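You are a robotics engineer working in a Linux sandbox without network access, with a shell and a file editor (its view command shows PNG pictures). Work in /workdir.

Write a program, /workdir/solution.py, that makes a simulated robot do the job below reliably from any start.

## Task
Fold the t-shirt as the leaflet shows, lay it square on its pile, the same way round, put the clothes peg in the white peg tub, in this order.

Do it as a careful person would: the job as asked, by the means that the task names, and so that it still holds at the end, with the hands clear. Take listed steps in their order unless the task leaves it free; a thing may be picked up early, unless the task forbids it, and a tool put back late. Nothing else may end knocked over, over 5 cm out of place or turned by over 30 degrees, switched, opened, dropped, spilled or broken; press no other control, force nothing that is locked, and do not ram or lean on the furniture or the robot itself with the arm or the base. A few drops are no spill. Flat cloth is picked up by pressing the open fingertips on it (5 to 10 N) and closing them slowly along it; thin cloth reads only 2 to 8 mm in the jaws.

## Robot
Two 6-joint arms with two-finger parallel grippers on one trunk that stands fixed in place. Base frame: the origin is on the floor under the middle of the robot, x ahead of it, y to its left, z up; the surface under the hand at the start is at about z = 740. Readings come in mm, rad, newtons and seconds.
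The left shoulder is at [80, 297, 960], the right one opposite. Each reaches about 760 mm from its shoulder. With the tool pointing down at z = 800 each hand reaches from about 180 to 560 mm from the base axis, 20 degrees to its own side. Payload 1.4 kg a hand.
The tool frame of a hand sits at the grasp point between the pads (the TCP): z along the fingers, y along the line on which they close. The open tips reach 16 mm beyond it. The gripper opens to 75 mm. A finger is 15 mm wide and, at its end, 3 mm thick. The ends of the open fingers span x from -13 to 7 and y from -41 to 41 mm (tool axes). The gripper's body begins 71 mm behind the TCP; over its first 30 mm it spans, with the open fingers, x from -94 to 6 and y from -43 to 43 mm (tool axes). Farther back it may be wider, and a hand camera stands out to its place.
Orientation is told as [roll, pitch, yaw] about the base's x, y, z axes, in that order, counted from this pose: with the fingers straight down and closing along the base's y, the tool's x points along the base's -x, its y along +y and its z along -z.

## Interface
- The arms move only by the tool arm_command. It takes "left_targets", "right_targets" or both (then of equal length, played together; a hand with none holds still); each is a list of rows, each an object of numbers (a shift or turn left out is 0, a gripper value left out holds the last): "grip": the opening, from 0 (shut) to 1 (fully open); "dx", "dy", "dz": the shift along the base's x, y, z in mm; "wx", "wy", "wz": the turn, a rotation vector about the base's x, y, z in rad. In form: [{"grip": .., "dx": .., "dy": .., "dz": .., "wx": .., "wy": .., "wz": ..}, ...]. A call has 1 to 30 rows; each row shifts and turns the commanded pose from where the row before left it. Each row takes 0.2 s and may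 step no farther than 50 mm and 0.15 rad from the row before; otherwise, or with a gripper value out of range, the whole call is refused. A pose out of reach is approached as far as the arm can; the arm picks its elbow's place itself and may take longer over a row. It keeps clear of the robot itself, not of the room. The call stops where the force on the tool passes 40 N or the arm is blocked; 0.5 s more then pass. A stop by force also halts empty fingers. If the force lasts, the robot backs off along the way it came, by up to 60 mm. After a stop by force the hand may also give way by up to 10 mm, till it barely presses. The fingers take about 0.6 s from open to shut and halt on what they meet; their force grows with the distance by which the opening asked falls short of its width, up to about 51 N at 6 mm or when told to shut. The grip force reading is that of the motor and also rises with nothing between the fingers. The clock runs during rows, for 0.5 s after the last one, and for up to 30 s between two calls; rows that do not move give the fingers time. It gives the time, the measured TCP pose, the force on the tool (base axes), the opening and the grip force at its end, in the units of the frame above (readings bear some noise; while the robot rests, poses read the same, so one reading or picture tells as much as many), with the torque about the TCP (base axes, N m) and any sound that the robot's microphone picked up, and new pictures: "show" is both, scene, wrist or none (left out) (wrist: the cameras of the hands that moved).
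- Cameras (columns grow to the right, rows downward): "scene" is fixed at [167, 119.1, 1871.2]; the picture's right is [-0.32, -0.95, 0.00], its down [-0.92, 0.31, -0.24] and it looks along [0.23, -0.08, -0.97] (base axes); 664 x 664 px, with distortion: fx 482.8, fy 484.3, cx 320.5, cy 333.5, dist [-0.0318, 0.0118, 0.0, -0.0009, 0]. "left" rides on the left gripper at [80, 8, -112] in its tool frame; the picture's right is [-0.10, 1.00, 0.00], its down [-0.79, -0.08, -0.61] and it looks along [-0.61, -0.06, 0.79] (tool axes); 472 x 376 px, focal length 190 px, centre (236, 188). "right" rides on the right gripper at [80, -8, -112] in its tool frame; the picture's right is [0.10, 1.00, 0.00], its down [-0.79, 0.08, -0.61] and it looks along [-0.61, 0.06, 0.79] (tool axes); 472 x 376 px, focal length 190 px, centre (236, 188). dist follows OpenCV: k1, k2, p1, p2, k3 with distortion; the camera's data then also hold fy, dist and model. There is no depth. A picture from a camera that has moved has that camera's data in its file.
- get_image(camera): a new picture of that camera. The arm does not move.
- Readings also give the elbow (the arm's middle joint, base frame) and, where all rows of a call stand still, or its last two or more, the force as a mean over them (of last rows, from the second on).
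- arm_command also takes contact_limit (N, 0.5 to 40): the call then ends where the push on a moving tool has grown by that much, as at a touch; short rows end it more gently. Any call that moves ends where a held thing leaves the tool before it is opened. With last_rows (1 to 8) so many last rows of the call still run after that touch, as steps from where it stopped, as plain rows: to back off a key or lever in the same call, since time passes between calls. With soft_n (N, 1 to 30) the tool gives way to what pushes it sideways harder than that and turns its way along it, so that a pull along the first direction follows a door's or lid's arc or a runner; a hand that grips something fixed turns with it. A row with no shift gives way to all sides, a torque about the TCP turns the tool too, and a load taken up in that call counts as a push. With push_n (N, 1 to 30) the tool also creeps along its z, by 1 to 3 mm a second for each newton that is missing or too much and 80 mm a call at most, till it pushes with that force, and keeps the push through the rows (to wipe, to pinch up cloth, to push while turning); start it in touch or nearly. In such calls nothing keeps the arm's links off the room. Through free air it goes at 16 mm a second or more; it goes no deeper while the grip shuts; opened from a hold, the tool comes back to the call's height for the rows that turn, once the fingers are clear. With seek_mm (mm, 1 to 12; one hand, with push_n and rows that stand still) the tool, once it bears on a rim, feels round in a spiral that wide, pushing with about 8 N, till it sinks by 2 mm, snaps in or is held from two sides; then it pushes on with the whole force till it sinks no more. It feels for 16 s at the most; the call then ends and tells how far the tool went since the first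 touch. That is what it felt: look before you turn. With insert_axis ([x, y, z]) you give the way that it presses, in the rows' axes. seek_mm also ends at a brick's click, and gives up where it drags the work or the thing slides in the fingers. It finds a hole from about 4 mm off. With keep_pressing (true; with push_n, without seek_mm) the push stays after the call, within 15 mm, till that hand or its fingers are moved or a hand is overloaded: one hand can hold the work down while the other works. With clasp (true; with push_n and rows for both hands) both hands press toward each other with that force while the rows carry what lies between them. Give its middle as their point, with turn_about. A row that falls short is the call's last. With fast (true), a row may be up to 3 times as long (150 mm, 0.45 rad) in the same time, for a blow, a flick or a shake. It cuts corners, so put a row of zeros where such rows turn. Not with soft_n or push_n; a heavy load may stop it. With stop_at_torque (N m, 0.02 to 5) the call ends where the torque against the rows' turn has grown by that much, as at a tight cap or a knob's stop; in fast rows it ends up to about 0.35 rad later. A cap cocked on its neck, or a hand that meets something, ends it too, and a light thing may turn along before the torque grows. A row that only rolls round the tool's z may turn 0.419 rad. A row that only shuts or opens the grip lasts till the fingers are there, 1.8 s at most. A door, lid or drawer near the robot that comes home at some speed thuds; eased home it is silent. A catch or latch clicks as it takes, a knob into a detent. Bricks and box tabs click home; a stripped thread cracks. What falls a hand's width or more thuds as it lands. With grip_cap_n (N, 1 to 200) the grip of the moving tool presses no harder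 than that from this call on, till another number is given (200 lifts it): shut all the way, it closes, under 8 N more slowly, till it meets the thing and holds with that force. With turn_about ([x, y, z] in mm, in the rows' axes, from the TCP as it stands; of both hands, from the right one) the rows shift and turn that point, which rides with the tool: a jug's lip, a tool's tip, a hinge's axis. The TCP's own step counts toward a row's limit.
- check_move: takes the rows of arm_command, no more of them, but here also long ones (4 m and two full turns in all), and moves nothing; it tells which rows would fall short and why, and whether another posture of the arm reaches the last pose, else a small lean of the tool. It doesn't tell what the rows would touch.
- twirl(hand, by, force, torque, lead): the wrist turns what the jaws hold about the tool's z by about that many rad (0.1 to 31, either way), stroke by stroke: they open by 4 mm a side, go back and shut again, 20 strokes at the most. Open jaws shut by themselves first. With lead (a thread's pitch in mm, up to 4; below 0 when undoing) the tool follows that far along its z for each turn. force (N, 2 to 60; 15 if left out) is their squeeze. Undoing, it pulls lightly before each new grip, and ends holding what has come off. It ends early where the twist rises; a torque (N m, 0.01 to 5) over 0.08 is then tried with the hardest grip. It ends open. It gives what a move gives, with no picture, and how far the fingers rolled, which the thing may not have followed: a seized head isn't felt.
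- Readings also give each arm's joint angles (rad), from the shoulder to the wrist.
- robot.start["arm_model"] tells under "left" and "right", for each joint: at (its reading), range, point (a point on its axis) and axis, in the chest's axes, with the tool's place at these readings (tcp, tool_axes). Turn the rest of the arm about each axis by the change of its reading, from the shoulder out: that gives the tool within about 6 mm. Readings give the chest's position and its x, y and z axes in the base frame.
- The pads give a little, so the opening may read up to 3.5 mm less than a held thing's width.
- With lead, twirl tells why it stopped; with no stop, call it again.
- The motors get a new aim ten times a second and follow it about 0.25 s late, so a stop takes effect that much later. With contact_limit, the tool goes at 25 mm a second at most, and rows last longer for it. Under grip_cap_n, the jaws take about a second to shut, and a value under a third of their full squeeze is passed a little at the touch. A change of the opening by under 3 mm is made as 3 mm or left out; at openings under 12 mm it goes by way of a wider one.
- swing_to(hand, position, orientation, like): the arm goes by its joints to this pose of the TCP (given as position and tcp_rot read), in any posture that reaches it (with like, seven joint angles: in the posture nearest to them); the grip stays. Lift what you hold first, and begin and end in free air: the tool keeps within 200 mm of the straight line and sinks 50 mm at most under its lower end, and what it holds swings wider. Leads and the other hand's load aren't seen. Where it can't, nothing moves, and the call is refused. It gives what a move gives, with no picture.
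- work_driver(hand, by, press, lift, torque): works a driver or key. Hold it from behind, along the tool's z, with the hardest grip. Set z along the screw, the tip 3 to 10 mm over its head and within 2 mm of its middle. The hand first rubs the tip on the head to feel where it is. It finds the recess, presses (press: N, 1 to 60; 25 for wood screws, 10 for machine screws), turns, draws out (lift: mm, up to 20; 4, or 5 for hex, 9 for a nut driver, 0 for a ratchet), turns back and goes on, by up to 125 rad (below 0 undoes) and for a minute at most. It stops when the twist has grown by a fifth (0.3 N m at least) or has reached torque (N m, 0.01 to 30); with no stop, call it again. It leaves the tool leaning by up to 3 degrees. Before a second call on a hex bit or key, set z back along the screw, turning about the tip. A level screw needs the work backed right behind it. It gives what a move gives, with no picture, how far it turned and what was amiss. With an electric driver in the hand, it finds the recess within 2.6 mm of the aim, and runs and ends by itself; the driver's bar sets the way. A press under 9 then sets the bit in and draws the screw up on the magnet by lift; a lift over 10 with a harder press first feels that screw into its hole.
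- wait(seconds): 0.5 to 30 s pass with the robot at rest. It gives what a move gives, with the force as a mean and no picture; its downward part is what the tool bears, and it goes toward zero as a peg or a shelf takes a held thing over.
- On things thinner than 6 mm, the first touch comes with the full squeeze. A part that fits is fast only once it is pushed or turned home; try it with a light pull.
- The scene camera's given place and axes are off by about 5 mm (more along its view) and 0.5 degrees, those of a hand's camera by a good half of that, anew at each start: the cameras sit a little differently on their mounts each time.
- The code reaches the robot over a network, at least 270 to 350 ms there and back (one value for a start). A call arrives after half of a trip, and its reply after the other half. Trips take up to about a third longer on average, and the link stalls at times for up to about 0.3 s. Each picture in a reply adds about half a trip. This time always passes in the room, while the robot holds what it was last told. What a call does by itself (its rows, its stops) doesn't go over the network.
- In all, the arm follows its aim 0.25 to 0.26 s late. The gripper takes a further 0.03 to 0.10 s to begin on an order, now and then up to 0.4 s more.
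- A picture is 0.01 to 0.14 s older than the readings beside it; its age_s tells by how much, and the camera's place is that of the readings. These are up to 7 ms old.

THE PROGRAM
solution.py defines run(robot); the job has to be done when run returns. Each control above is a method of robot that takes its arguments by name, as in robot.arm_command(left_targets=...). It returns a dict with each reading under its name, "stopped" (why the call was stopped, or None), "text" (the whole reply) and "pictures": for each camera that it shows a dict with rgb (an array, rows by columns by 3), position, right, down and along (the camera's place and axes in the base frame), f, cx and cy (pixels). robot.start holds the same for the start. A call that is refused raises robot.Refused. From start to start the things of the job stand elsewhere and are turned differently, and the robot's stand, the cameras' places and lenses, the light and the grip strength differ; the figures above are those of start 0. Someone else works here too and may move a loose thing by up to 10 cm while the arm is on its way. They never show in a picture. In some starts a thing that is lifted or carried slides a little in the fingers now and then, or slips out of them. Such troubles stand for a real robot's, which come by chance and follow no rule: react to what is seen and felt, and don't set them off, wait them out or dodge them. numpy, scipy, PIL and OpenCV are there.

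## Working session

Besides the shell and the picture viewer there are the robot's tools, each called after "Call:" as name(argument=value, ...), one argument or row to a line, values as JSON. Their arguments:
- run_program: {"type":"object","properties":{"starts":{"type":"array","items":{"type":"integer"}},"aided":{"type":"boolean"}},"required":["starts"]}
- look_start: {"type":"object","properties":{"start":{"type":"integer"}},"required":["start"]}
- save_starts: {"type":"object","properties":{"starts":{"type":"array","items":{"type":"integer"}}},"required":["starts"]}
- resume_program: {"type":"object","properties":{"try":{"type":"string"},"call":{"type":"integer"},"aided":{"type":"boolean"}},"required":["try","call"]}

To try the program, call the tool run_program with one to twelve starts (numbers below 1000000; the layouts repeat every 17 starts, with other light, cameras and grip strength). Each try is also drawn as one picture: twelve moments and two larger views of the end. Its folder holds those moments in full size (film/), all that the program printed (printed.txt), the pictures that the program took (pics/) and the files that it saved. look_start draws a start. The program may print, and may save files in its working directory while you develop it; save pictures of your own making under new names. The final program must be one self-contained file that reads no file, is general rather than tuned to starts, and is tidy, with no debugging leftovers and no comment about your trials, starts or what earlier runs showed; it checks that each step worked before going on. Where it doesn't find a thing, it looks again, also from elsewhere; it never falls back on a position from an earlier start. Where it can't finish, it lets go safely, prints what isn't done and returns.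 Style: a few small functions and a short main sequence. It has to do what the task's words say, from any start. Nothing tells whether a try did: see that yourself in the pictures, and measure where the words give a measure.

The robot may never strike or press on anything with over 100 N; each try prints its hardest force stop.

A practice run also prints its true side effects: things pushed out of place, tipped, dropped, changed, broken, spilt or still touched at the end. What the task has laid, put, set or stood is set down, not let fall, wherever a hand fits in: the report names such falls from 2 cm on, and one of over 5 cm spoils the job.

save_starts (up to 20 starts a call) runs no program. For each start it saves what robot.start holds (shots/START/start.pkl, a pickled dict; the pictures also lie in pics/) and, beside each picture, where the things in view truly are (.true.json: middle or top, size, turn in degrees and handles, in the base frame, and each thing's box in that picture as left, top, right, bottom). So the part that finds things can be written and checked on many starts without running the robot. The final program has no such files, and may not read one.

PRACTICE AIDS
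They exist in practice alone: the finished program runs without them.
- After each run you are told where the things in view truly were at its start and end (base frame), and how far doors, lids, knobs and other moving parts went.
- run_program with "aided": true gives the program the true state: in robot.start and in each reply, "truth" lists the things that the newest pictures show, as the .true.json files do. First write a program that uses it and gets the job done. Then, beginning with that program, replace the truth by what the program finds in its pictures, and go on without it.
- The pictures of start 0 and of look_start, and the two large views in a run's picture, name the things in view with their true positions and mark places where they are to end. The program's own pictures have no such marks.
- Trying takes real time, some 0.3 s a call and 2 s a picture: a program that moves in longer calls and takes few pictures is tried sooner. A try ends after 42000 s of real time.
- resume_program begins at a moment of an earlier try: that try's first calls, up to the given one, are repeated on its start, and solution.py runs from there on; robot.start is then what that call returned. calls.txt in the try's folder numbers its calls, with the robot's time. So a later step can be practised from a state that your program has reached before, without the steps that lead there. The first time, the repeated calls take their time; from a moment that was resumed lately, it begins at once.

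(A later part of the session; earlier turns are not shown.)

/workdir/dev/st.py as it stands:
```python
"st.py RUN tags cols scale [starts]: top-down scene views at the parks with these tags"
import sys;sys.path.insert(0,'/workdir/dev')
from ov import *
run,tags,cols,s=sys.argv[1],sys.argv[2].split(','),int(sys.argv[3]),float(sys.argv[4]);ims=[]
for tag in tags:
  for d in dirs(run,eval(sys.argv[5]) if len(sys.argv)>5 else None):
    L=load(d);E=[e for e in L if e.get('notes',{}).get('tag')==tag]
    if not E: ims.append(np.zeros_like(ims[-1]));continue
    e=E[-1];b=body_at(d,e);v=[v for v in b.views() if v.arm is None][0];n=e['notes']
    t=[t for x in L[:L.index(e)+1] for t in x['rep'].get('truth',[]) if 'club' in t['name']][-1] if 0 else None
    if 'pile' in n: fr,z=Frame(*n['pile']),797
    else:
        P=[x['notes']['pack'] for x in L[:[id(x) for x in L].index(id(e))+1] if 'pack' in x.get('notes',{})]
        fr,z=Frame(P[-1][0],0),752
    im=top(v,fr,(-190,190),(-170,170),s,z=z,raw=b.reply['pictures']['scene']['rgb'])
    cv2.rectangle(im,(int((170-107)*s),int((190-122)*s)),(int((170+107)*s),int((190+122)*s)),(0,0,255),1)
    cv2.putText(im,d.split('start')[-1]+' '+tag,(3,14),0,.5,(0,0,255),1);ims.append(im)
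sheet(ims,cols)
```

```bash
cd /workdir && python dev/st.py 016 laid 4 1.1 && wc -l src/*.py dev/x7.py && cat dev/x7.py
```

```text
  464 src/a_core.py
  163 src/b_cloth.py
  240 src/c_shirt.py
  122 src/d_peg.py
   41 src/e_main.py
   46 dev/x7.py
 1076 total
VAR = {0: dict(),
       1: dict(BITE=30, LEAN=6, OVER=22, RAKE=40),
       2: dict(BITE=42, LEAN=0, OVER=12, SINK=0.06),
       4: dict(BITE=44, LEAN=4, OVER=4, RAKE=40, LAND=8),
       5: dict(BITE=30, LEAN=2, OVER=20, SINK=0.06, APART=9),
       7: dict(BITE=36, LEAN=6, OVER=12, RAKE=0, TILTS=(-8, 30), LAND=-6),
       8: dict(BITE=36, LEAN=0, OVER=20, LOW=10, END_LEAN=0, PUSH=8),
       9: dict(BITE=26, LEAN=3, OVER=12, SINK=0.1, INSET=32),
       14: dict(BITE=36, LEAN=3, OVER=8, INSET=20),
       12: dict(BITE=38, LEAN=3, OVER=4, SINK=0.06, LOW=22, APART=1, RAKE=45, PUSH=4.5),
       3: dict(OVER=4, INSET=20),
       6: dict(OVER=8, SINK=0.05)}
def pat(body, pile):
    for u, v in (-88, -25), (-88, 25):
        aim = Goal(at(pile.world((u, v)), PILE + 12), hand_axes(pile.heading, -10), 1.0)
        body.travel({body.left: Goal(aim.tip + 70 * UP, aim.axes, 1.0)}, PILE + 80)
        body.move({body.left: [aim, Goal(push=4), Goal(push=7), Goal(push=7)]}, step=20, show='wrist')
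def run(robot):
    n = which(robot); globals().update(VAR.get(n, {})); print('variant', n, VAR.get(n))
    global PEG_TRIES
    PEG_TRIES = 5
    body = Body(robot); shirt = survey(body)
    if FAKE(body):
        wrap('measure_strip', before=lambda b, s, *a: stage(b, s, -242, 242))
        wrap('measure_pack', before=lambda b, s, *a: stage(b, s, -118, 118))
    try:
        strip, size = fold_sides(body, shirt)
        strip, size = make_room(body, strip, size)
        if FAKE(body): body.robot.paint([Frame(strip.world((-242 - 188, 0)), 0).world(np.r_[NECK, [(250, -100), (250, 100)]])])
        WATCH.update({'pinch_end'})
        pack = fold_hem(body, strip, size)
        pack, size = measure_pack(body, pack)
        pack, size = turn_round(body, pack)
        pile, pile_size, printed = find_pile(body)
        WATCH.update({'pinch_end', 'pinch', 'lead', 'let_go'})
        lay_on_pile(body, pack, size, pile)
        WATCH.clear()
        if FAKE(body): body.robot.paint([])
        try: check_laid(body, pile, pile_size, printed)
        except Trouble as t: print('not done', t)
        on_pile(body, pile, 'laid')
    except Trouble as t:
        print('not done', t); finish(body)
    try: stow_peg(body)
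    except Trouble as t: print('not done', t)
    finish(body)
```

View /workdir/v/a.png

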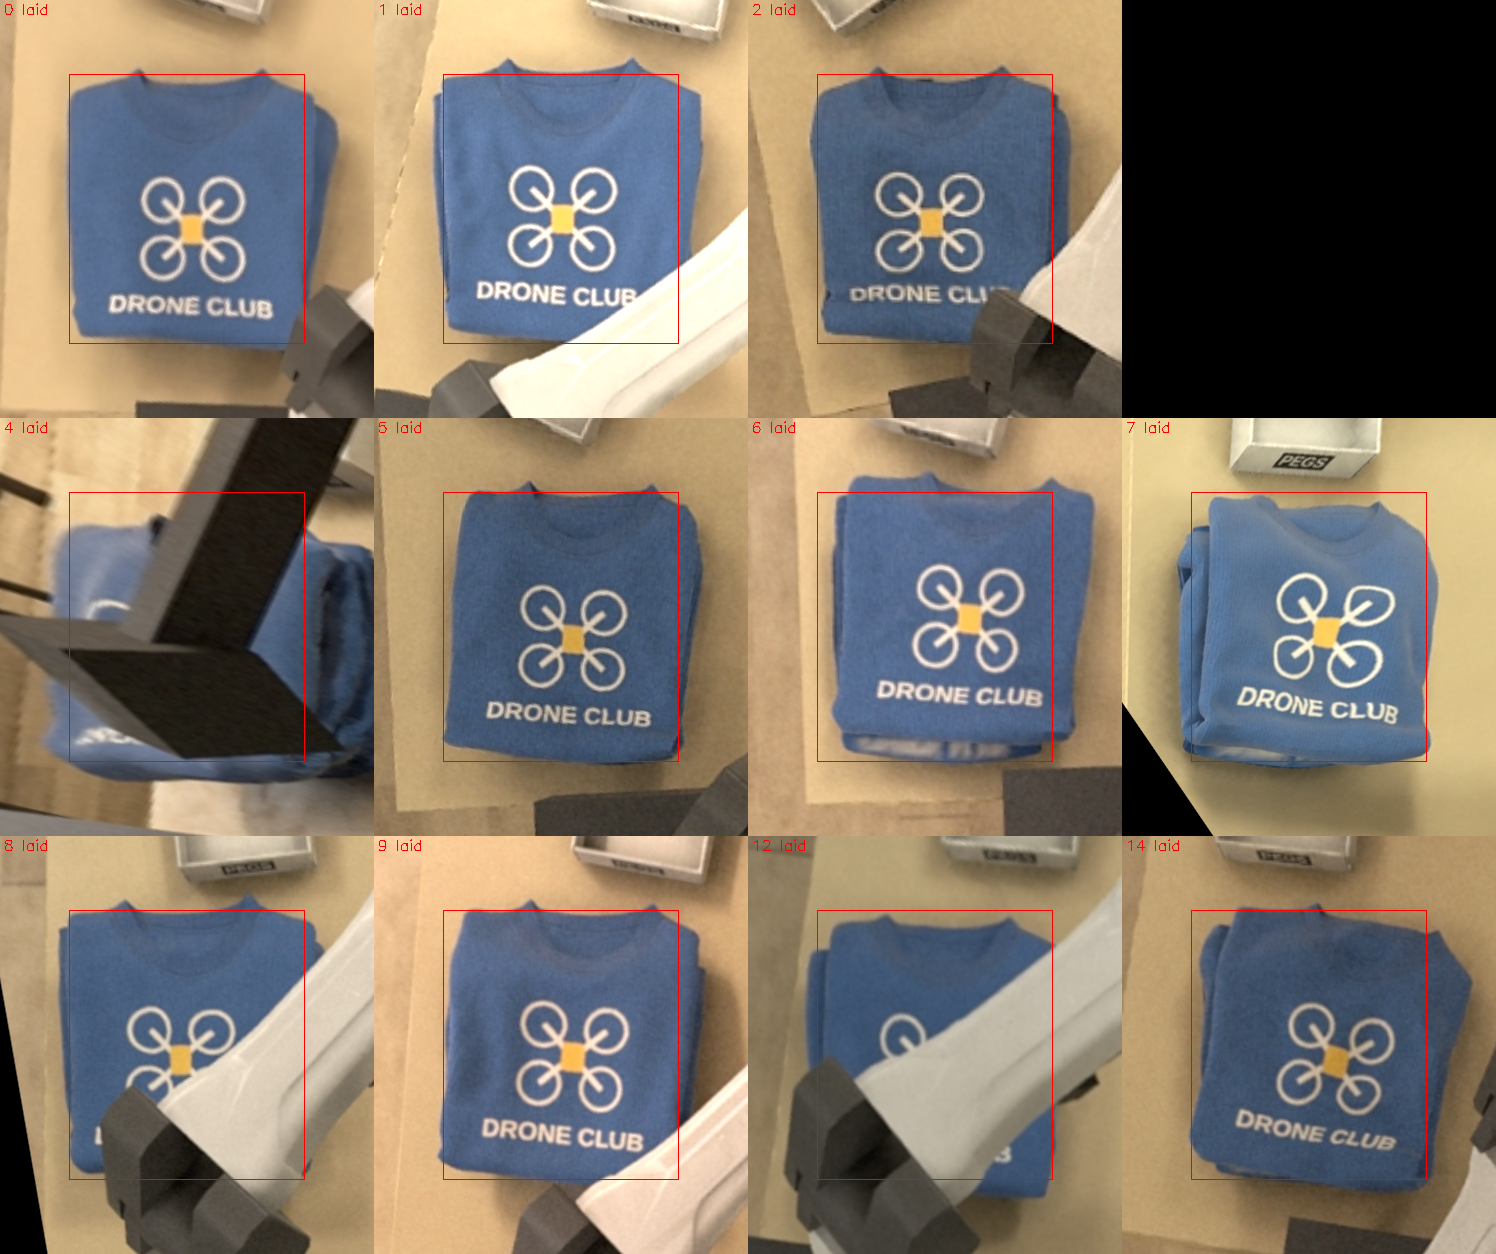

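```bash
cd /workdir && cat src/a_core.py
```

```text
"""Fold the t-shirt as the leaflet shows, lay it on its pile, put the clothes peg in its tub.

Lengths are in mm, in the base frame.  A place on the flat shirt is (u, v): u from the hem toward
the collar, v from the middle toward the robot's left.
"""
from collections import namedtuple

import cv2
import numpy as np
from scipy.spatial import cKDTree
from scipy.spatial.transform import Rotation

TABLE = 740.0
CLOTH = TABLE + 2
PILE = TABLE + 41
UP = np.array([0.0, 0.0, 1.0])

HALF_SHIRT = np.array([(0, 0), (0, 182), (293, 183), (277, 219), (376, 281), (386, 271), (444, 174),
                       (454, 153), (482, 79), (489, 66), (499, 57), (490, 45), (484, 29), (481, 0)], float)
SHIRT = np.r_[HALF_SHIRT, HALF_SHIRT[-2::-1] * [1, -1]]
SLEEVE = np.r_[HALF_SHIRT[2:6], [(420, 214)]]
NECK = np.r_[[(474, 100)], SHIRT[8:19], [(474, -100)]]
WIDTH = 208.0
PILE_SIZE = np.array([226.0, 203.0])
HANDOVER = (340, 20)
HEM_X, LAND, TRAIL, UNTWIST, SPIN, SPIN_PUSH = 285, 0, (12, 22), 8, -180, 3.0
HEM_LEAN, HEM_BITE, HEM_PUSH = 9, 28, 7
INSET, BITE, APART, LEAN, PUSH, TILTS = 25, 36, 5, 3, 6, (-8, 40)
OVER, SINK, AHEAD, LOW, END_LEAN, RAKE, NEAREST = 12, 0, 3, 15, 12, 30, 204
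TUB_SCORE, PEG_TRIES, SKEW = 0.52, 8, 0.24

JOINTS = [0, 1, 3, 4, 5, 6]
# How far each joint trails its order, going backward and going forward.
LAG = np.radians([[-0.4, -1.4, -0.85, -0.8, -0.75, -0.85], [0.4, 1.25, 0.6, 0.75, 0.7, 0.8]])
STIFFNESS = np.array([80.0, 80, 80, 40, 10, 10])           # N m per rad
# Spread of what the readings get wrong: joint angles, arm base, tool, camera mount.
ARM_SPREAD = np.r_[np.radians([0.6, 1, 1.5, 3, 1.5, 2.5]), [12] * 3, [5] * 3, [0.006] * 3]
SCENE_SPREAD = np.r_[[8] * 3, [0.01] * 3]

Goal = namedtuple('Goal', 'tip axes grip push', defaults=(None, None, None, 0.0))


class Trouble(Exception):
    """A step that did not work and could not be put right."""


# ---------------------------------------------------------------- geometry

def turn(vector):
    return Rotation.from_rotvec(vector).as_matrix()


def turn_between(axes, wanted):
    return Rotation.from_matrix(wanted @ axes.T).as_rotvec()


def hand_axes(heading, tilt, lean=0.0):
    """Tool axes for a heading about z, with the fingers tilted toward it and leaned to its left, in degrees."""
    return Rotation.from_euler('ZXY', [heading, lean, -tilt], degrees=True).as_matrix() * [-1, 1, -1]


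def unit(degrees):
    return np.array([np.cos(np.radians(degrees)), np.sin(np.radians(degrees))])


def bearing(vector):
    return np.degrees(np.arctan2(vector[1], vector[0]))


def at(place, height):
    return np.array([place[0], place[1], height], float)


class Frame:
    """A place and a heading on the table."""

    def __init__(self, origin, heading):
        self.origin, self.heading = np.array(origin[:2], float), heading
        self.axes = np.array([unit(heading), unit(heading + 90)])

    def world(self, local):
        return self.origin + np.asarray(local, float) @ self.axes

    def local(self, world):
        return (np.asarray(world, float)[..., :2] - self.origin) @ self.axes.T


# ---------------------------------------------------------------- arms

class Arm:
    """Kinematics of one arm, with its reading errors and joint friction made up for."""

    def __init__(self, name, start):
        model, chest = start['arm_model'][name], np.array(start['chest position'])
        self.name, self.side = name, 1 if name == 'left' else -1
        self.zero = np.array(model['at'])[JOINTS]
        self.low, self.high = np.array(model['range'])[JOINTS].T + [[0.07], [-0.07]]
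        self.low[[2, 4]], self.high[[2, 4]] = (0.5, 0.35), (2.9, 2.8)
        self.points = np.array(model['point'])[JOINTS] + chest
        self.hinges = np.array(model['axis'])[JOINTS]
        self.hinges /= np.linalg.norm(self.hinges, axis=1)[:, None]
        self.tcp = np.array(model['tcp']) + chest
        self.tool = Rotation.from_matrix(np.array(model['tool_axes']).T).as_matrix()
        self.base = self.points[0, :2]
        self.error = np.zeros(len(ARM_SPREAD))
        self.grip = 1.0
        self.read(start)
        self.restart(False)

    def chain(self, q):
        """The TCP and tool axes as they would be read, and each joint's point and axis."""
        axes, shift, points, hinges = np.eye(3), np.zeros(3), [], []
        for point, hinge, step in zip(self.points, self.hinges, turn(self.hinges * (q - self.zero)[:, None])):
            points.append(axes @ point + shift)
            hinges.append(axes @ hinge)
            shift, axes = shift + axes @ (point - step @ point), axes @ step
        return axes @ self.tcp + shift, axes @ self.tool, np.array(points), np.array(hinges)

    def true_pose(self, q):
        """Where the lowest point between the fingertips truly is, the tool axes, and their Jacobian."""
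        tcp, axes, points, hinges = self.chain(q + self.error[:6])
        tip = tcp + axes @ (self.error[9:12] + [-3 - 7 * np.tanh(6 * axes[2, 0]), 0, 16])
        return tip + self.error[6:9], axes, np.r_[np.cross(hinges, tip - points).T, hinges.T]

    def solve(self, tip, axes, q):
        """Joint angles near q for a true pose, and by how much they miss it."""
        weight = np.array([1, 1, 1, 25, 25, 25.0])
        for _ in range(25):
            now, now_axes, jacobian = self.true_pose(q)
            miss, jacobian = weight * np.r_[tip - now, turn_between(now_axes, axes)], weight[:, None] * jacobian
            for _ in range(3):
                step = np.linalg.solve(jacobian.T @ jacobian + 30 * np.eye(6), jacobian.T @ miss)
                jacobian[:, ((q <= self.low) & (step < 0)) | ((q >= self.high) & (step > 0))] = 0
            if np.abs(step).max() < 3e-4:
                break
            q = np.clip(q + step / max(1, np.abs(step).max() / 0.4), self.low, self.high)
        return q, np.linalg.norm(miss)

    def posture(self, tip, axes):
        """Joint angles for a true pose, wherever the arm is now, and by how much they miss it."""
        q = np.array([-self.side * np.radians(bearing(tip[:2] - self.base)), 0.8, 1.3, 0.9, 1.57, 0])
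        q, _ = self.solve(tip, hand_axes(bearing(tip[:2] - self.base), 20), q)
        first = self.true_pose(q)[1]
        q, _ = self.solve(tip, Rotation.align_vectors([axes[:, 2]], [first[:, 2]])[0].as_matrix() @ first, q)
        return self.solve(tip, axes, q)

    def reaches(self, tip, axes, bend=0.8):
        """Whether the arm takes that pose with its elbow still well bent."""
        q, miss = self.posture(tip, axes)
        return miss < 0.25 and q[2] > bend

    def tilt_for(self, tips, heading, least=0, most=45):
        """The smallest tilt with which the arm reaches all these places."""
        return next((tilt for tilt in np.arange(least, most, 4)
                     if all(self.reaches(tip, hand_axes(heading, tilt)) for tip in tips)), most)

    def read(self, reply):
        self.q = np.array(reply[self.name + '_joint angles'])[JOINTS]
        self.width = reply[self.name + '_gripper_width']
        self.squeeze = reply[self.name + '_gripper_force']
        self.tip, self.axes, _ = self.true_pose(self.q)

    def holds(self, least):
        """Whether the jaws press on something at least that thick."""
        return self.width > least and self.squeeze > 3.5

    def lead(self):
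        return self.lag.mean(0) + self.slack * (self.lag[1] - self.lag[0]) / 2

    def restart(self, leading):
        """Go on from the measured pose, which the order either leads as usual or has been set to."""
        self.lag, self.slack = LAG, self.slack if leading else np.zeros(6)
        self.order, self.aim = self.q + leading * self.lead(), self.q
        self.goal = Goal(self.tip, self.axes, self.grip)

    def next_order(self, goal):
        """The joint order that brings the tool to the goal and presses it down with the goal's push."""
        q, _ = self.solve(goal.tip, goal.axes, self.aim)
        if goal.push:
            q = q - self.true_pose(q)[2][2] * goal.push / 1000 / STIFFNESS
        self.slack = np.clip(self.slack + (q - self.aim) / 0.003, -1, 1)
        self.aim, self.goal = q, goal
        return q + self.lead()

    def learn(self):
        """At rest in free air, what is left between aim and reading goes into the next order."""
        if self.miss() > 25:                               # more than friction: the robot holds another order
            self.lag, self.order, self.aim = LAG, self.q + self.lead(), self.q
        left, edge = self.aim - self.q, np.abs(self.slack) > 0.99
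        share = np.where(np.array([[-1], [1]]) * self.slack > 0, 1.0, 0.5)
        self.lag = np.clip(self.lag + edge * share * left, LAG - 0.03, LAG + 0.03)
        self.lag[1] = np.maximum(self.lag[1], self.lag[0] + 0.004)
        self.slack = np.clip(2 * (self.order - self.q - self.lag.mean(0)) / (self.lag[1] - self.lag[0]), -1, 1)
        self.aim = self.q

    def fits_rows(self, orders):
        poses = [self.chain(q)[:2] for q in orders]
        return all(np.linalg.norm(b[0] - a[0]) < 49 and np.linalg.norm(turn_between(a[1], b[1])) < 0.148
                   for a, b in zip(poses, poses[1:]))

    def miss(self):
        return np.linalg.norm(self.tip - self.goal.tip)


def between(first, last, share):
    """The goal part of the way between two goals."""
    return Goal(first.tip + share * (last.tip - first.tip), turn(share * turn_between(first.axes, last.axes)) @ first.axes,
                first.grip + share * (last.grip - first.grip), first.push + share * (last.push - first.push))


def filled(goal, before):
    return Goal(*(old if new is None else new for new, old in zip(goal, before)))


class Body:
    """Both arms and the cameras."""

    def __init__(self, robot):
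        self.robot = robot
        self.left, self.right = self.arms = Arm('left', robot.start), Arm('right', robot.start)
        self.scene_error = np.zeros(6)
        self.reply = robot.start

    def plan(self, ways, step):
        """Joint orders and grips for each arm, in steps that one row can take."""
        orders = {arm: [(arm.order, arm.grip)] for arm in ways}
        for goals in zip(*ways.values()):
            legs = {arm: (arm.goal, filled(goal, arm.goal)) for arm, goal in zip(ways, goals)}
            count = max(max(np.linalg.norm(b.tip - a.tip), 320 * np.linalg.norm(turn_between(a.axes, b.axes)))
                        for a, b in legs.values()) / step
            for share in np.linspace(0, 1, max(1, int(np.ceil(count))) + 1)[1:]:
                ends = {arm: arm.next_order(between(*leg, share)) for arm, leg in legs.items()}
                parts = next(parts for parts in range(1, 200) if all(
                    arm.fits_rows(np.linspace(orders[arm][-1][0], end, parts + 1)) for arm, end in ends.items()))
                for arm, end in ends.items():
                    orders[arm] += [(q, arm.goal.grip) for q in np.linspace(orders[arm][-1][0], end, parts + 1)[1:]]
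        return orders

    def move(self, ways, step=36.0, show='none', settle=False, **options):
        """Lead the arms through their goals together; tells whether they went all the way."""
        orders = self.plan({arm: way + [Goal()] * 2 * settle for arm, way in ways.items()}, step)
        total = len(next(iter(orders.values()))) - 1
        for first in range(0, total, 30):
            rows = {arm.name + '_targets': rows_for(arm, orders[arm][first:first + 31]) for arm in ways}
            self.reply = self.robot.arm_command(**rows, show=show if first + 30 >= total else 'none', **options)
            for arm in self.arms:
                arm.read(self.reply)
            for arm in ways:
                arm.order, arm.grip = orders[arm][min(first + 30, total)]
            if self.reply['stopped'] or 'out of reach' in self.reply['text']:
                for arm in ways:
                    arm.restart(not self.reply['stopped'])
                return False
        for arm in ways if settle else ():
            arm.learn()
        return True

    def travel(self, goals, clear=TABLE + 130, **options):
        """Lift the hands clear of the table, then swing them to their goals by the joints."""
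        lifted = {arm: at(arm.goal.tip, max(arm.goal.tip[2], clear)) for arm in goals}
        ends = {arm: np.array([arm.solve(lifted[arm], arm.goal.axes, arm.aim)[0], arm.posture(goal.tip, goal.axes)[0]])
                for arm, goal in goals.items()}
        count = 1 + int(max(np.abs(last - first).max() for first, last in ends.values()) / 0.5)
        ways = {}
        for arm, goal in goals.items():
            poses = [arm.true_pose(q) for q in np.linspace(*ends[arm], count + 1)[1:-1]]
            ways[arm] = [Goal(lifted[arm])] + [Goal(at(tip, max(tip[2], clear)), axes) for tip, axes, _ in poses] + [goal]
        return self.move(ways, step=44, **options)

    def nearer(self, place):
        return self.left if place[1] > -20 else self.right

    def views(self):
        """The newest pictures."""
        arms = {arm.name: arm for arm in self.arms}
        return [View(self, picture, arms.get(name)) for name, picture in self.reply['pictures'].items()]


def rows_for(arm, orders):
    poses = [arm.chain(q)[:2] for q, _ in orders]
    names = 'dx', 'dy', 'dz', 'wx', 'wy', 'wz', 'grip'
    return [dict(zip(names, map(float, [*(b[0] - a[0]), *turn_between(a[1], b[1]), np.clip(grip, 0, 1)])))
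            for a, b, (_, grip) in zip(poses, poses[1:], orders[1:])]


# ---------------------------------------------------------------- pictures

class View:
    """One picture, with the place of its camera corrected by the present calibration."""

    def __init__(self, body, picture, arm):
        self.body, self.arm, self.q = body, arm, None if arm is None else arm.q
        self.rgb = cv2.GaussianBlur(np.asarray(picture['rgb'], np.float32), (0, 0), 0.7)
        self.lens = np.array([[picture['f'], 0, picture['cx']], [0, picture.get('fy', picture['f']), picture['cy']], [0, 0, 1.0]])
        self.distortion = np.array(picture.get('dist', np.zeros(5)), float)
        self.told = np.array(picture['position'], float), np.array([picture[k] for k in ('right', 'down', 'along')], float).T
        self.locate()

    def locate(self):
        """Set the camera's place and axes, and how they would move with each calibration value."""
        place, axes = self.told
        if self.arm is None:
            error = self.body.scene_error
            self.place, self.axes, self.moves = place + error[:3], turn(error[3:]) @ axes, np.eye(6)
            return
        error = self.arm.error
        told_tcp, told_tool = self.arm.chain(self.q)[:2]
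        tcp, tool, points, hinges = self.arm.chain(self.q + error[:6])
        place = tcp + tool @ (error[9:12] + told_tool.T @ (place - told_tcp))
        self.place, self.axes = place + error[6:9], tool @ turn(error[12:]) @ told_tool.T @ axes
        none = np.zeros((3, 3))
        self.moves = np.block([[np.cross(hinges, place - points).T, np.eye(3), tool, none], [hinges.T, none, none, tool]])

    def rays(self, pixels):
        flat = cv2.undistortPoints(np.asarray(pixels, float).reshape(-1, 1, 2), self.lens, self.distortion).reshape(-1, 2)
        return np.c_[flat, np.ones(len(flat))] @ self.axes.T

    def ground(self, pixels, height):
        """Where the pixels lie if they are at that height."""
        rays = self.rays(pixels)
        return (self.place + rays * ((height - self.place[2]) / np.minimum(rays[:, 2:], -0.05)))[:, :2]

    def pixels(self, places):
        x, y, z = np.moveaxis((places - self.place) @ self.axes, -1, 0)
        x, y = x / np.maximum(z, 1e-3), y / np.maximum(z, 1e-3)
        k1, k2, p1, p2, k3 = self.distortion
        r2 = np.minimum(x * x + y * y, 4)
        swell = 1 + r2 * (k1 + r2 * (k2 + r2 * k3))
        x, y = x * swell + 2 * p1 * x * y + p2 * (r2 + 2 * x * x), y * swell + p1 * (r2 + 2 * y * y) + 2 * p2 * x * y
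        found = np.stack([self.lens[0, 0] * x + self.lens[0, 2], self.lens[1, 1] * y + self.lens[1, 2]], -1)
        return np.where((z > 1)[..., None], np.clip(found, -99, 9999), -99)

    def sample(self, image, places):
        """An image of this camera, read at a grid of places."""
        return cv2.remap(image.astype(np.float32), self.pixels(places).astype(np.float32), None, cv2.INTER_LINEAR)

    def blue(self):
        red, _, blue = np.moveaxis(self.rgb, -1, 0)
        return blue > 1.25 * red + 8

    def wood(self):
        red, green, blue = np.moveaxis(self.rgb, -1, 0)
        return (red > 1.2 * blue) & (green > 1.05 * blue) & (red > 58) & (green > 0.68 * red)

    def fiery(self):
        return self.rgb[..., 0] > 1.9 * self.rgb[..., 1] + 10

    def red(self):
        return self.fiery() & (self.rgb[..., 1] < 1.45 * self.rgb[..., 2] + 8)

    def cloth_votes(self):
        """1 for pixels of blue cloth, -1 for those of the table."""
        return 1.0 * self.blue() - self.wood()

    def white(self):
        """Pixels that are clearly paler than the table, whatever the cast of the light."""
        paleness = np.log((self.rgb[..., 2] + 5) / (self.rgb[..., 0] + 5))
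        return (paleness > np.percentile(np.r_[paleness[self.wood()], 0], 18) + 0.17) & ~self.blue()

    def white_votes(self):
        """1 for plain white pixels, less near print, -1 for those of the table or of blue cloth, 0 for dark or red ones."""
        light, near = self.rgb.sum(-1), np.ones((7, 7), np.uint8)
        inked = cv2.dilate(np.uint8(light < 0.68 * cv2.morphologyEx(light, cv2.MORPH_CLOSE, near)), near)
        peg = cv2.dilate(np.uint8(self.red()), np.ones((11, 11), np.uint8))
        return np.where(self.white(), 1 - 1.5 * inked, -1) * (1 - peg) * (light > 0.42 * np.median(np.r_[light[self.wood()], 0]))

    def outline(self):
        """Pixels where blue cloth borders on the table, and for each a pixel just beyond the border."""
        warmth, near = self.rgb[..., 0] - self.rgb[..., 2], np.ones((5, 5), np.uint8)
        level = warmth - (cv2.dilate(warmth, near) + cv2.erode(warmth, near)) / 2
        table = cv2.dilate(np.uint8(self.wood() & ~self.white()), np.ones((7, 7), np.uint8))
        border = (cv2.dilate(np.uint8(self.blue()), near) & table) > 0
        border[:3] = border[-3:] = border[:, :3] = border[:, -3:] = False
        found = []
        for step in (1, 0), (0, 1):
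            beside = np.roll(level, (-step[1], -step[0]), (0, 1))
            rows, columns = np.nonzero(border & (level * beside < 0))
            share = level[rows, columns] / (level - beside)[rows, columns]
            found.append(np.c_[columns, rows] + share[:, None] * step)
        found = np.vstack(found)
        slopes = np.stack(np.gradient(cv2.GaussianBlur(warmth, (0, 0), 1.2))[::-1], -1)[tuple(found.round().astype(int).T[::-1])]
        return found, found + slopes / (np.linalg.norm(slopes, axis=1, keepdims=True) + 1e-6)

    def on_ground(self, pixels, beyond, height):
        """Outline pixels as places at that height, with their outward normals."""
        places = self.ground(pixels, height)
        along = self.ground(pixels + (beyond - pixels) @ [[0, 1], [-1, 0]], height) - places
        normals = along @ [[0, 1], [-1, 0]]
        return places, normals / (np.linalg.norm(normals, axis=1, keepdims=True) + 1e-9)


def grid(xs, ys, height):
    return np.stack(np.meshgrid(xs, ys, [float(height)], indexing='ij'), -1)[:, :, 0]


def border_points(polygon):
    """Points every mm along a polygon that runs clockwise, with their outward normals."""
    points, normals = [], []
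    for a, b in zip(polygon, polygon[1:]):
        count = int(np.linalg.norm(b - a))
        points.append(np.linspace(a, b, count, endpoint=False))
        normals.append(np.tile(unit(bearing(b - a) + 90), (count, 1)))
    return np.vstack(points), np.vstack(normals)


def box(length, width):
    return np.array([(-1, -1), (-1, 1), (1, 1), (1, -1)]) * [length / 2, width / 2]


def spot(views, votes, polygon, headings, xs, ys, heights=(CLOTH,), cell=5.0):
    """The frame in which a shape has most votes within it and fewest around it, and its score from -1 to 1."""
    reach = cell * int(np.abs(polygon).max() * 1.3 / cell + 4)
    xs, ys = np.arange(xs[0] - reach, xs[1] + reach, cell), np.arange(ys[0] - reach, ys[1] + reach, cell)
    maps = [np.min([view.sample(votes(view), grid(xs, ys, height)) for height in heights], axis=0) for view in views]
    tally = sum(maps) / np.maximum(sum(np.abs(one) for one in maps), 1)
    best = []
    for heading in headings:
        shape = np.zeros((int(2 * reach / cell) + 1,) * 2, np.uint8)
        cv2.fillPoly(shape, [(Frame((reach, reach), heading).world(polygon)[:, ::-1] / cell).round().astype(np.int32)], 1)
        ring = cv2.dilate(shape, np.ones((int(30 / cell) | 1,) * 2, np.uint8)) - shape
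        score = cv2.matchTemplate(tally, np.float32(0.65 * shape / shape.sum() - 0.35 * ring / ring.sum()), cv2.TM_CCORR)
        row, column = np.unravel_index(score.argmax(), score.shape)
        best.append((score.max(), xs[row] + reach, ys[column] + reach, heading))
    score, x, y, heading = max(best)
    return Frame((x, y), heading), score


def calibrate(body, views, shirt, reaches):
    """Fit the arms' and cameras' errors and the shirt's place, so that all pictures show its outline there."""
    points, normals = border_points(SHIRT)
    outlines = [[part[::max(1, len(part) // 600)] for part in view.outline()] for view in views]
    slots = {body.left: slice(3, 18), body.right: slice(18, 33), None: slice(33, 39)}
    spread = np.r_[100, 100, 0.2, ARM_SPREAD, ARM_SPREAD, SCENE_SPREAD]
    for reach in reaches:
        tree = cKDTree(np.c_[points, 3 * reach * normals])
        values = np.r_[0, 0, 0, body.left.error, body.right.error, body.scene_error]
        matrix, vector, matched = np.diag(spread ** -2), -values / spread ** 2, []
        for view, (pixels, beyond) in zip(views, outlines):
            view.locate()
            if not len(pixels):
                matched.append(0)
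                continue
            places, facing = view.on_ground(pixels, beyond, CLOTH)
            far, nearest = tree.query(np.c_[shirt.local(places), 3 * reach * facing @ shirt.axes.T])
            normal, lever = normals[nearest] @ shirt.axes, points[nearest] @ shirt.axes
            sight = np.c_[places, np.full(len(places), CLOTH)] - view.place
            pull = np.c_[normal, -(normal * sight[:, :2]).sum(1) / sight[:, 2]]
            rows = np.zeros((len(places), len(values)))
            rows[:, :3] = -np.c_[normal, lever[:, 0] * normal[:, 1] - lever[:, 1] * normal[:, 0]]
            rows[:, slots[view.arm]] = np.c_[pull, np.cross(sight, pull)] @ view.moves
            blur = np.linalg.norm(sight, axis=1) * np.linalg.norm(pull, axis=1) / view.lens[0, 0]
            weight = (1 + (far / reach) ** 2) ** -2 / (4 * blur ** 2 + reach ** 2)
            matrix += rows.T @ (rows * weight[:, None])
            vector -= rows.T @ (weight * ((places - shirt.origin - lever) * normal).sum(1))
            matched.append(int((far < 4).sum()))
        values += np.linalg.solve(matrix, vector)
        shirt = Frame(shirt.origin + values[:2], shirt.heading + np.degrees(values[2]))
        body.left.error, body.right.error, body.scene_error = (values[slot] for slot in slots.values())
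    for view in views:
        view.locate()
    for arm in body.arms:
        arm.tip, arm.axes, _ = arm.true_pose(arm.q)
        arm.goal = Goal(arm.tip, arm.axes, arm.grip)
    return shirt, matched
```

```bash
cd /workdir && cat src/b_cloth.py src/e_main.py
```

```text
# ---------------------------------------------------------------- looking

def rest_goal(arm):
    return Goal(np.array([250.0, arm.side * 470, 1000]), hand_axes(arm.side * 25, 0), 1.0)


def put_aside(body, *arms):
    goals = {arm: rest_goal(arm) for arm in arms if np.linalg.norm(arm.tip - rest_goal(arm).tip) > 30}
    if goals:
        body.travel(goals, TABLE + 160)


def take_turn(body, place):
    """The hand that is nearer to a place, with the other one out of its way."""
    arm = body.nearer(place)
    put_aside(body, *(other for other in body.arms if other is not arm))
    return arm


def look(body, spots):
    """Pictures from the hands' cameras.  spots gives each hand a place for its tips, a heading and the least tilt."""
    body.travel({arm: Goal(tip, hand_axes(heading, arm.tilt_for([tip], heading, tilt)), float(arm.grip > 0))
                 for arm, (tip, heading, tilt) in spots.items()}, show='wrist', settle=True)
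    return body.views()


def look_at(body, frame, u, v=135, height=210, tilt=-8, heading=0):
    """Pictures from both hands, held on either side of a frame's middle line."""
    return look(body, {arm: (at(frame.world((u, arm.side * v)), TABLE + height), arm.side * heading, tilt) for arm in body.arms})


def look_down(body, place, height=250):
    """A picture from the nearer hand, held over a place."""
    arm = take_turn(body, place)
    return look(body, {arm: (at(place, TABLE + height), bearing(place - arm.base) / 2, -8)})


def search(body, what, find, places):
    """Look down on one place after another, till find makes the thing out in the picture."""
    for place in places:
        found = find(look_down(body, np.array(place, float)))
        if found is not None:
            return found
    raise Trouble(what + ' was not found')


def survey(body):
    """Find the flat shirt and calibrate both arms on its outline."""
    views = body.views()
    for x in 300, 400, 230, None:
        shirt, score = spot(views, View.cloth_votes, SHIRT, (0, -8, 8), (110, 350), (-330, 330))
        if score > 0.5:
            break
        if x is None:
            raise Trouble('the flat t-shirt was not found')
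        views += look_at(body, Frame((x, 0), 0), 0, 170, 300)
    shirt, _ = calibrate(body, views, shirt, [40, 30, 25, 20, 15, 10, 7, 5, 3])
    for place in (225, 160, 210, 10, -10), (160, 190, 160, 15, -60), (100, 180, 150, -25, 0), (280, 220, 200, -5, 20), (350, 150, 140, 30, -10):
        views += look_at(body, shirt, *place)
        shirt, matched = calibrate(body, views, shirt, [15, 10, 6, 4, 3, 2, 2])
    if sum(matched) < 1000:
        raise Trouble('the t-shirt does not lie flat')
    return shirt


def outline_of(views, thickness=0.0, level=CLOTH):
    """Places on the outline of cloth that thick with their outward normals, from steep enough lines of sight."""
    places, normals = [np.zeros((0, 2))], [np.zeros((0, 2))]
    for view in views:
        pixels, beyond = view.outline()
        if len(pixels):
            found, facing = view.on_ground(pixels, beyond, level + thickness / 4)
            sight = (found - view.place[:2]) / (view.place[2] - level)
            hidden = thickness * np.maximum((sight * facing).sum(1), 0)
            keep = (np.linalg.norm(sight, axis=1) < 1.7) & (hidden < 10)
            places.append((found - facing * hidden[:, None])[keep])
            normals.append(facing[keep])
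    return np.vstack(places), np.vstack(normals)


def refit(frame, polygon, outline, reaches=(35, 25, 18, 12, 8, 5, 3, 3)):
    """Shift and turn a frame till the polygon lies on the outline; also the share of it that was seen."""
    (points, normals), (places, facing) = border_points(polygon), outline
    if not len(places):
        return frame, 0.0
    middle = points.mean(0)
    for reach in reaches:
        tree = cKDTree(np.c_[places, 3 * reach * facing])
        lever, normal, pivot = (points - middle) @ frame.axes, normals @ frame.axes, frame.world(middle)
        far, nearest = tree.query(np.c_[pivot + lever, 3 * reach * normal])
        rows = np.c_[normal, lever[:, 0] * normal[:, 1] - lever[:, 1] * normal[:, 0]]
        weighted = rows.T * (1 + (far / reach) ** 2) ** -2
        change = np.linalg.solve(weighted @ rows + np.diag([1, 1, 3e4]), weighted @ ((places[nearest] - pivot - lever) * normal).sum(1))
        heading = frame.heading + np.degrees(change[2])
        frame = Frame(Frame(pivot + change[:2], heading).world(-middle), heading)
    return frame, np.mean(cKDTree(places).query(frame.world(points))[0] < 5)


def fit_box(frame, size, outline):
    """The rectangle, near the given one, along which the outline runs: its frame in the middle, its size, and the share seen of its near end and sides."""
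    size = np.array(size, float)
    for reach in 70, 45, 30, 20, 14, 14:
        places, facing = frame.local(outline[0]), outline[1] @ frame.axes.T
        sides, slopes, seen = np.outer(size / 2, [-1, 1]), [], []
        for axis, end in (0, 0), (0, 1), (1, 0), (1, 1):
            along, across = places[:, 1 - axis], places[:, axis]
            near = (facing[:, axis] * (2 * end - 1) > 0.75) & (np.abs(across - sides[axis, end]) < reach)
            bands = np.linspace(-0.44, 0.44, 9) * size[1 - axis]
            marks = np.array([((a + b) / 2, np.median(across[inside])) for a, b in zip(bands, bands[1:])
                              if (inside := near & (along > a) & (along < b)).sum() > 3]).reshape(-1, 2)
            seen.append(len(marks) / 8)
            if len(marks) > 1:
                sides[axis, end] = np.median(marks[:, 1])
                slopes += [((2 * axis - 1) * (b[1] - a[1]) / (b[0] - a[0])) for i, a in enumerate(marks) for b in marks[i + 1:] if b[0] - a[0] > 70]
        frame = Frame(frame.world(sides.mean(1)), frame.heading + (np.degrees(np.median(slopes)) if slopes else 0))
        size = sides[:, 1] - sides[:, 0]
    return frame, size, min(seen[:1] + seen[2:])


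# ---------------------------------------------------------------- handling cloth

def hover(body, aims, level):
    """Bring each hand to its goal from above, correcting on the way, till it is a finger's breadth over the level."""
    body.travel({arm: Goal(at(aim.tip, level + 100), aim.axes, aim.grip) for arm, aim in aims.items()}, level + 100)
    for height in 45, 32, 24, 18:
        body.move({arm: [Goal(at(aim.tip, level + height + lead), aim.axes) for lead in (18, 9, 0)[height < 40:]]
                   for arm, aim in aims.items()}, step=20, settle=True)
        if height < 40 and all(arm.miss() < 2.5 for arm in aims):
            break


def pinch(body, spots, opening, thickness=2.0, push=7.0):
    """Pinch up cloth across its edge.  spots gives each hand a place for its inner finger, the way to the edge, and its axes."""
    def closing(arm, share, force):
        place, out, axes = spots[arm]
        return Goal(at(place + (1 - share) * opening / 2 * out, CLOTH + thickness / 6), axes, (1 - share) * opening / 75, force)

    hover(body, {arm: closing(arm, 0, 0) for arm in spots}, CLOTH + thickness / 2)
    done = 0
    for force in push, push - 2, push - 4:
        steps = [(done, 0), (done, force / 2), (done, force)] + [
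            (share, force) for share in np.r_[np.linspace(done, 1, 1 + int((1 - done) * opening // 5)), 1, 1]]
        if body.move({arm: [closing(arm, *step) for step in steps] for arm in spots}, step=13):
            return
        done = np.clip(1 - max(arm.width for arm in spots) / opening, 0, 1)


def arch(arm, end, axes, peak, count=10):
    """Goals that carry what the hand holds over to the end, like a page."""
    first, last = Goal(arm.goal.tip, arm.goal.axes, 0.0), Goal(end, axes, 0.0)
    goals = [between(first, last, share) for share in np.linspace(0, 1, count + 1)[1:]]
    rises = [peak * min(1, 2.4 * share, 2.4 * (1 - share)) for share in np.linspace(0, 1, count + 1)[1:]]
    return [Goal(first.tip + 8 * UP)] + [Goal(goal.tip + (rise + 6 * (rise > 0)) * UP, goal.axes) for goal, rise in zip(goals, rises)]


def let_go(body, ways, rake=25.0, opening=30.0, rise=12.0):
    """Open the fingers and draw each hand along its way and up, which unrolls the pinched edge."""
    steps = ((0, 0, 0), (opening / 4, 0, 0.5), (opening / 2, 1, 1), (opening / 2, 1, 1),
             ((opening + rake) / 2, rise / 3, 1), (opening / 2 + rake, rise, 1), (opening / 2 + rake, 80, 1))
    body.move({arm: [Goal(arm.goal.tip + at(ahead * way, up), None, share * opening / 75) for ahead, up, share in steps]
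               for arm, way in ways.items()})


# ---------------------------------------------------------------- the job

def check_laid(body, pile, size, printed):
    """Look at the pile again, and tell if the shirt does not lie square on it."""
    whole, grown, now = measure_pile(body, pile, PILE + 20)
    if now is None:
        raise Trouble('the t-shirt does not lie face up on its pile')
    if np.any(np.abs(pile.local(whole.origin)) + (grown - size) / 2 > 20) or np.linalg.norm(now - printed) > 30:
        print('Not done: the t-shirt lies on its pile, but not square.')


def finish(body):
    """Set down whatever the hands still hold, let go, and take them clear."""
    for arm in body.arms:
        if arm.holds(12):
            set_down(body, arm, pose_along(arm, Frame(HANDOVER, 0), TABLE + 5))
    full = [arm for arm in body.arms if arm.grip == 0]
    if full:
        body.move({arm: [Goal(at(arm.tip, (PILE if arm.tip[1] > 180 else TABLE) + 30))] for arm in full}, step=25)
        body.move({arm: [Goal(grip=0.5), Goal(), Goal(arm.tip + 80 * UP)] for arm in full})
    put_aside(body, *body.arms)


def run(robot):
    body = Body(robot)
    left_to_do = ['fold the t-shirt', 'lay it on its pile', 'put the peg in the tub']
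    try:
        strip, size = fold_sides(body, survey(body))
        pack, _ = measure_pack(body, fold_hem(body, *make_room(body, strip, size)))
        left_to_do.pop(0)
        pack, size = turn_round(body, pack)
        pile, pile_size, printed = find_pile(body)
        lay_on_pile(body, pack, size, pile)
        check_laid(body, pile, pile_size, printed)
        left_to_do.pop(0)
        stow_peg(body)
    except (Trouble, robot.Refused) as trouble:
        print(f'Not done: {", ".join(left_to_do)} ({trouble}).')
    finish(body)
```

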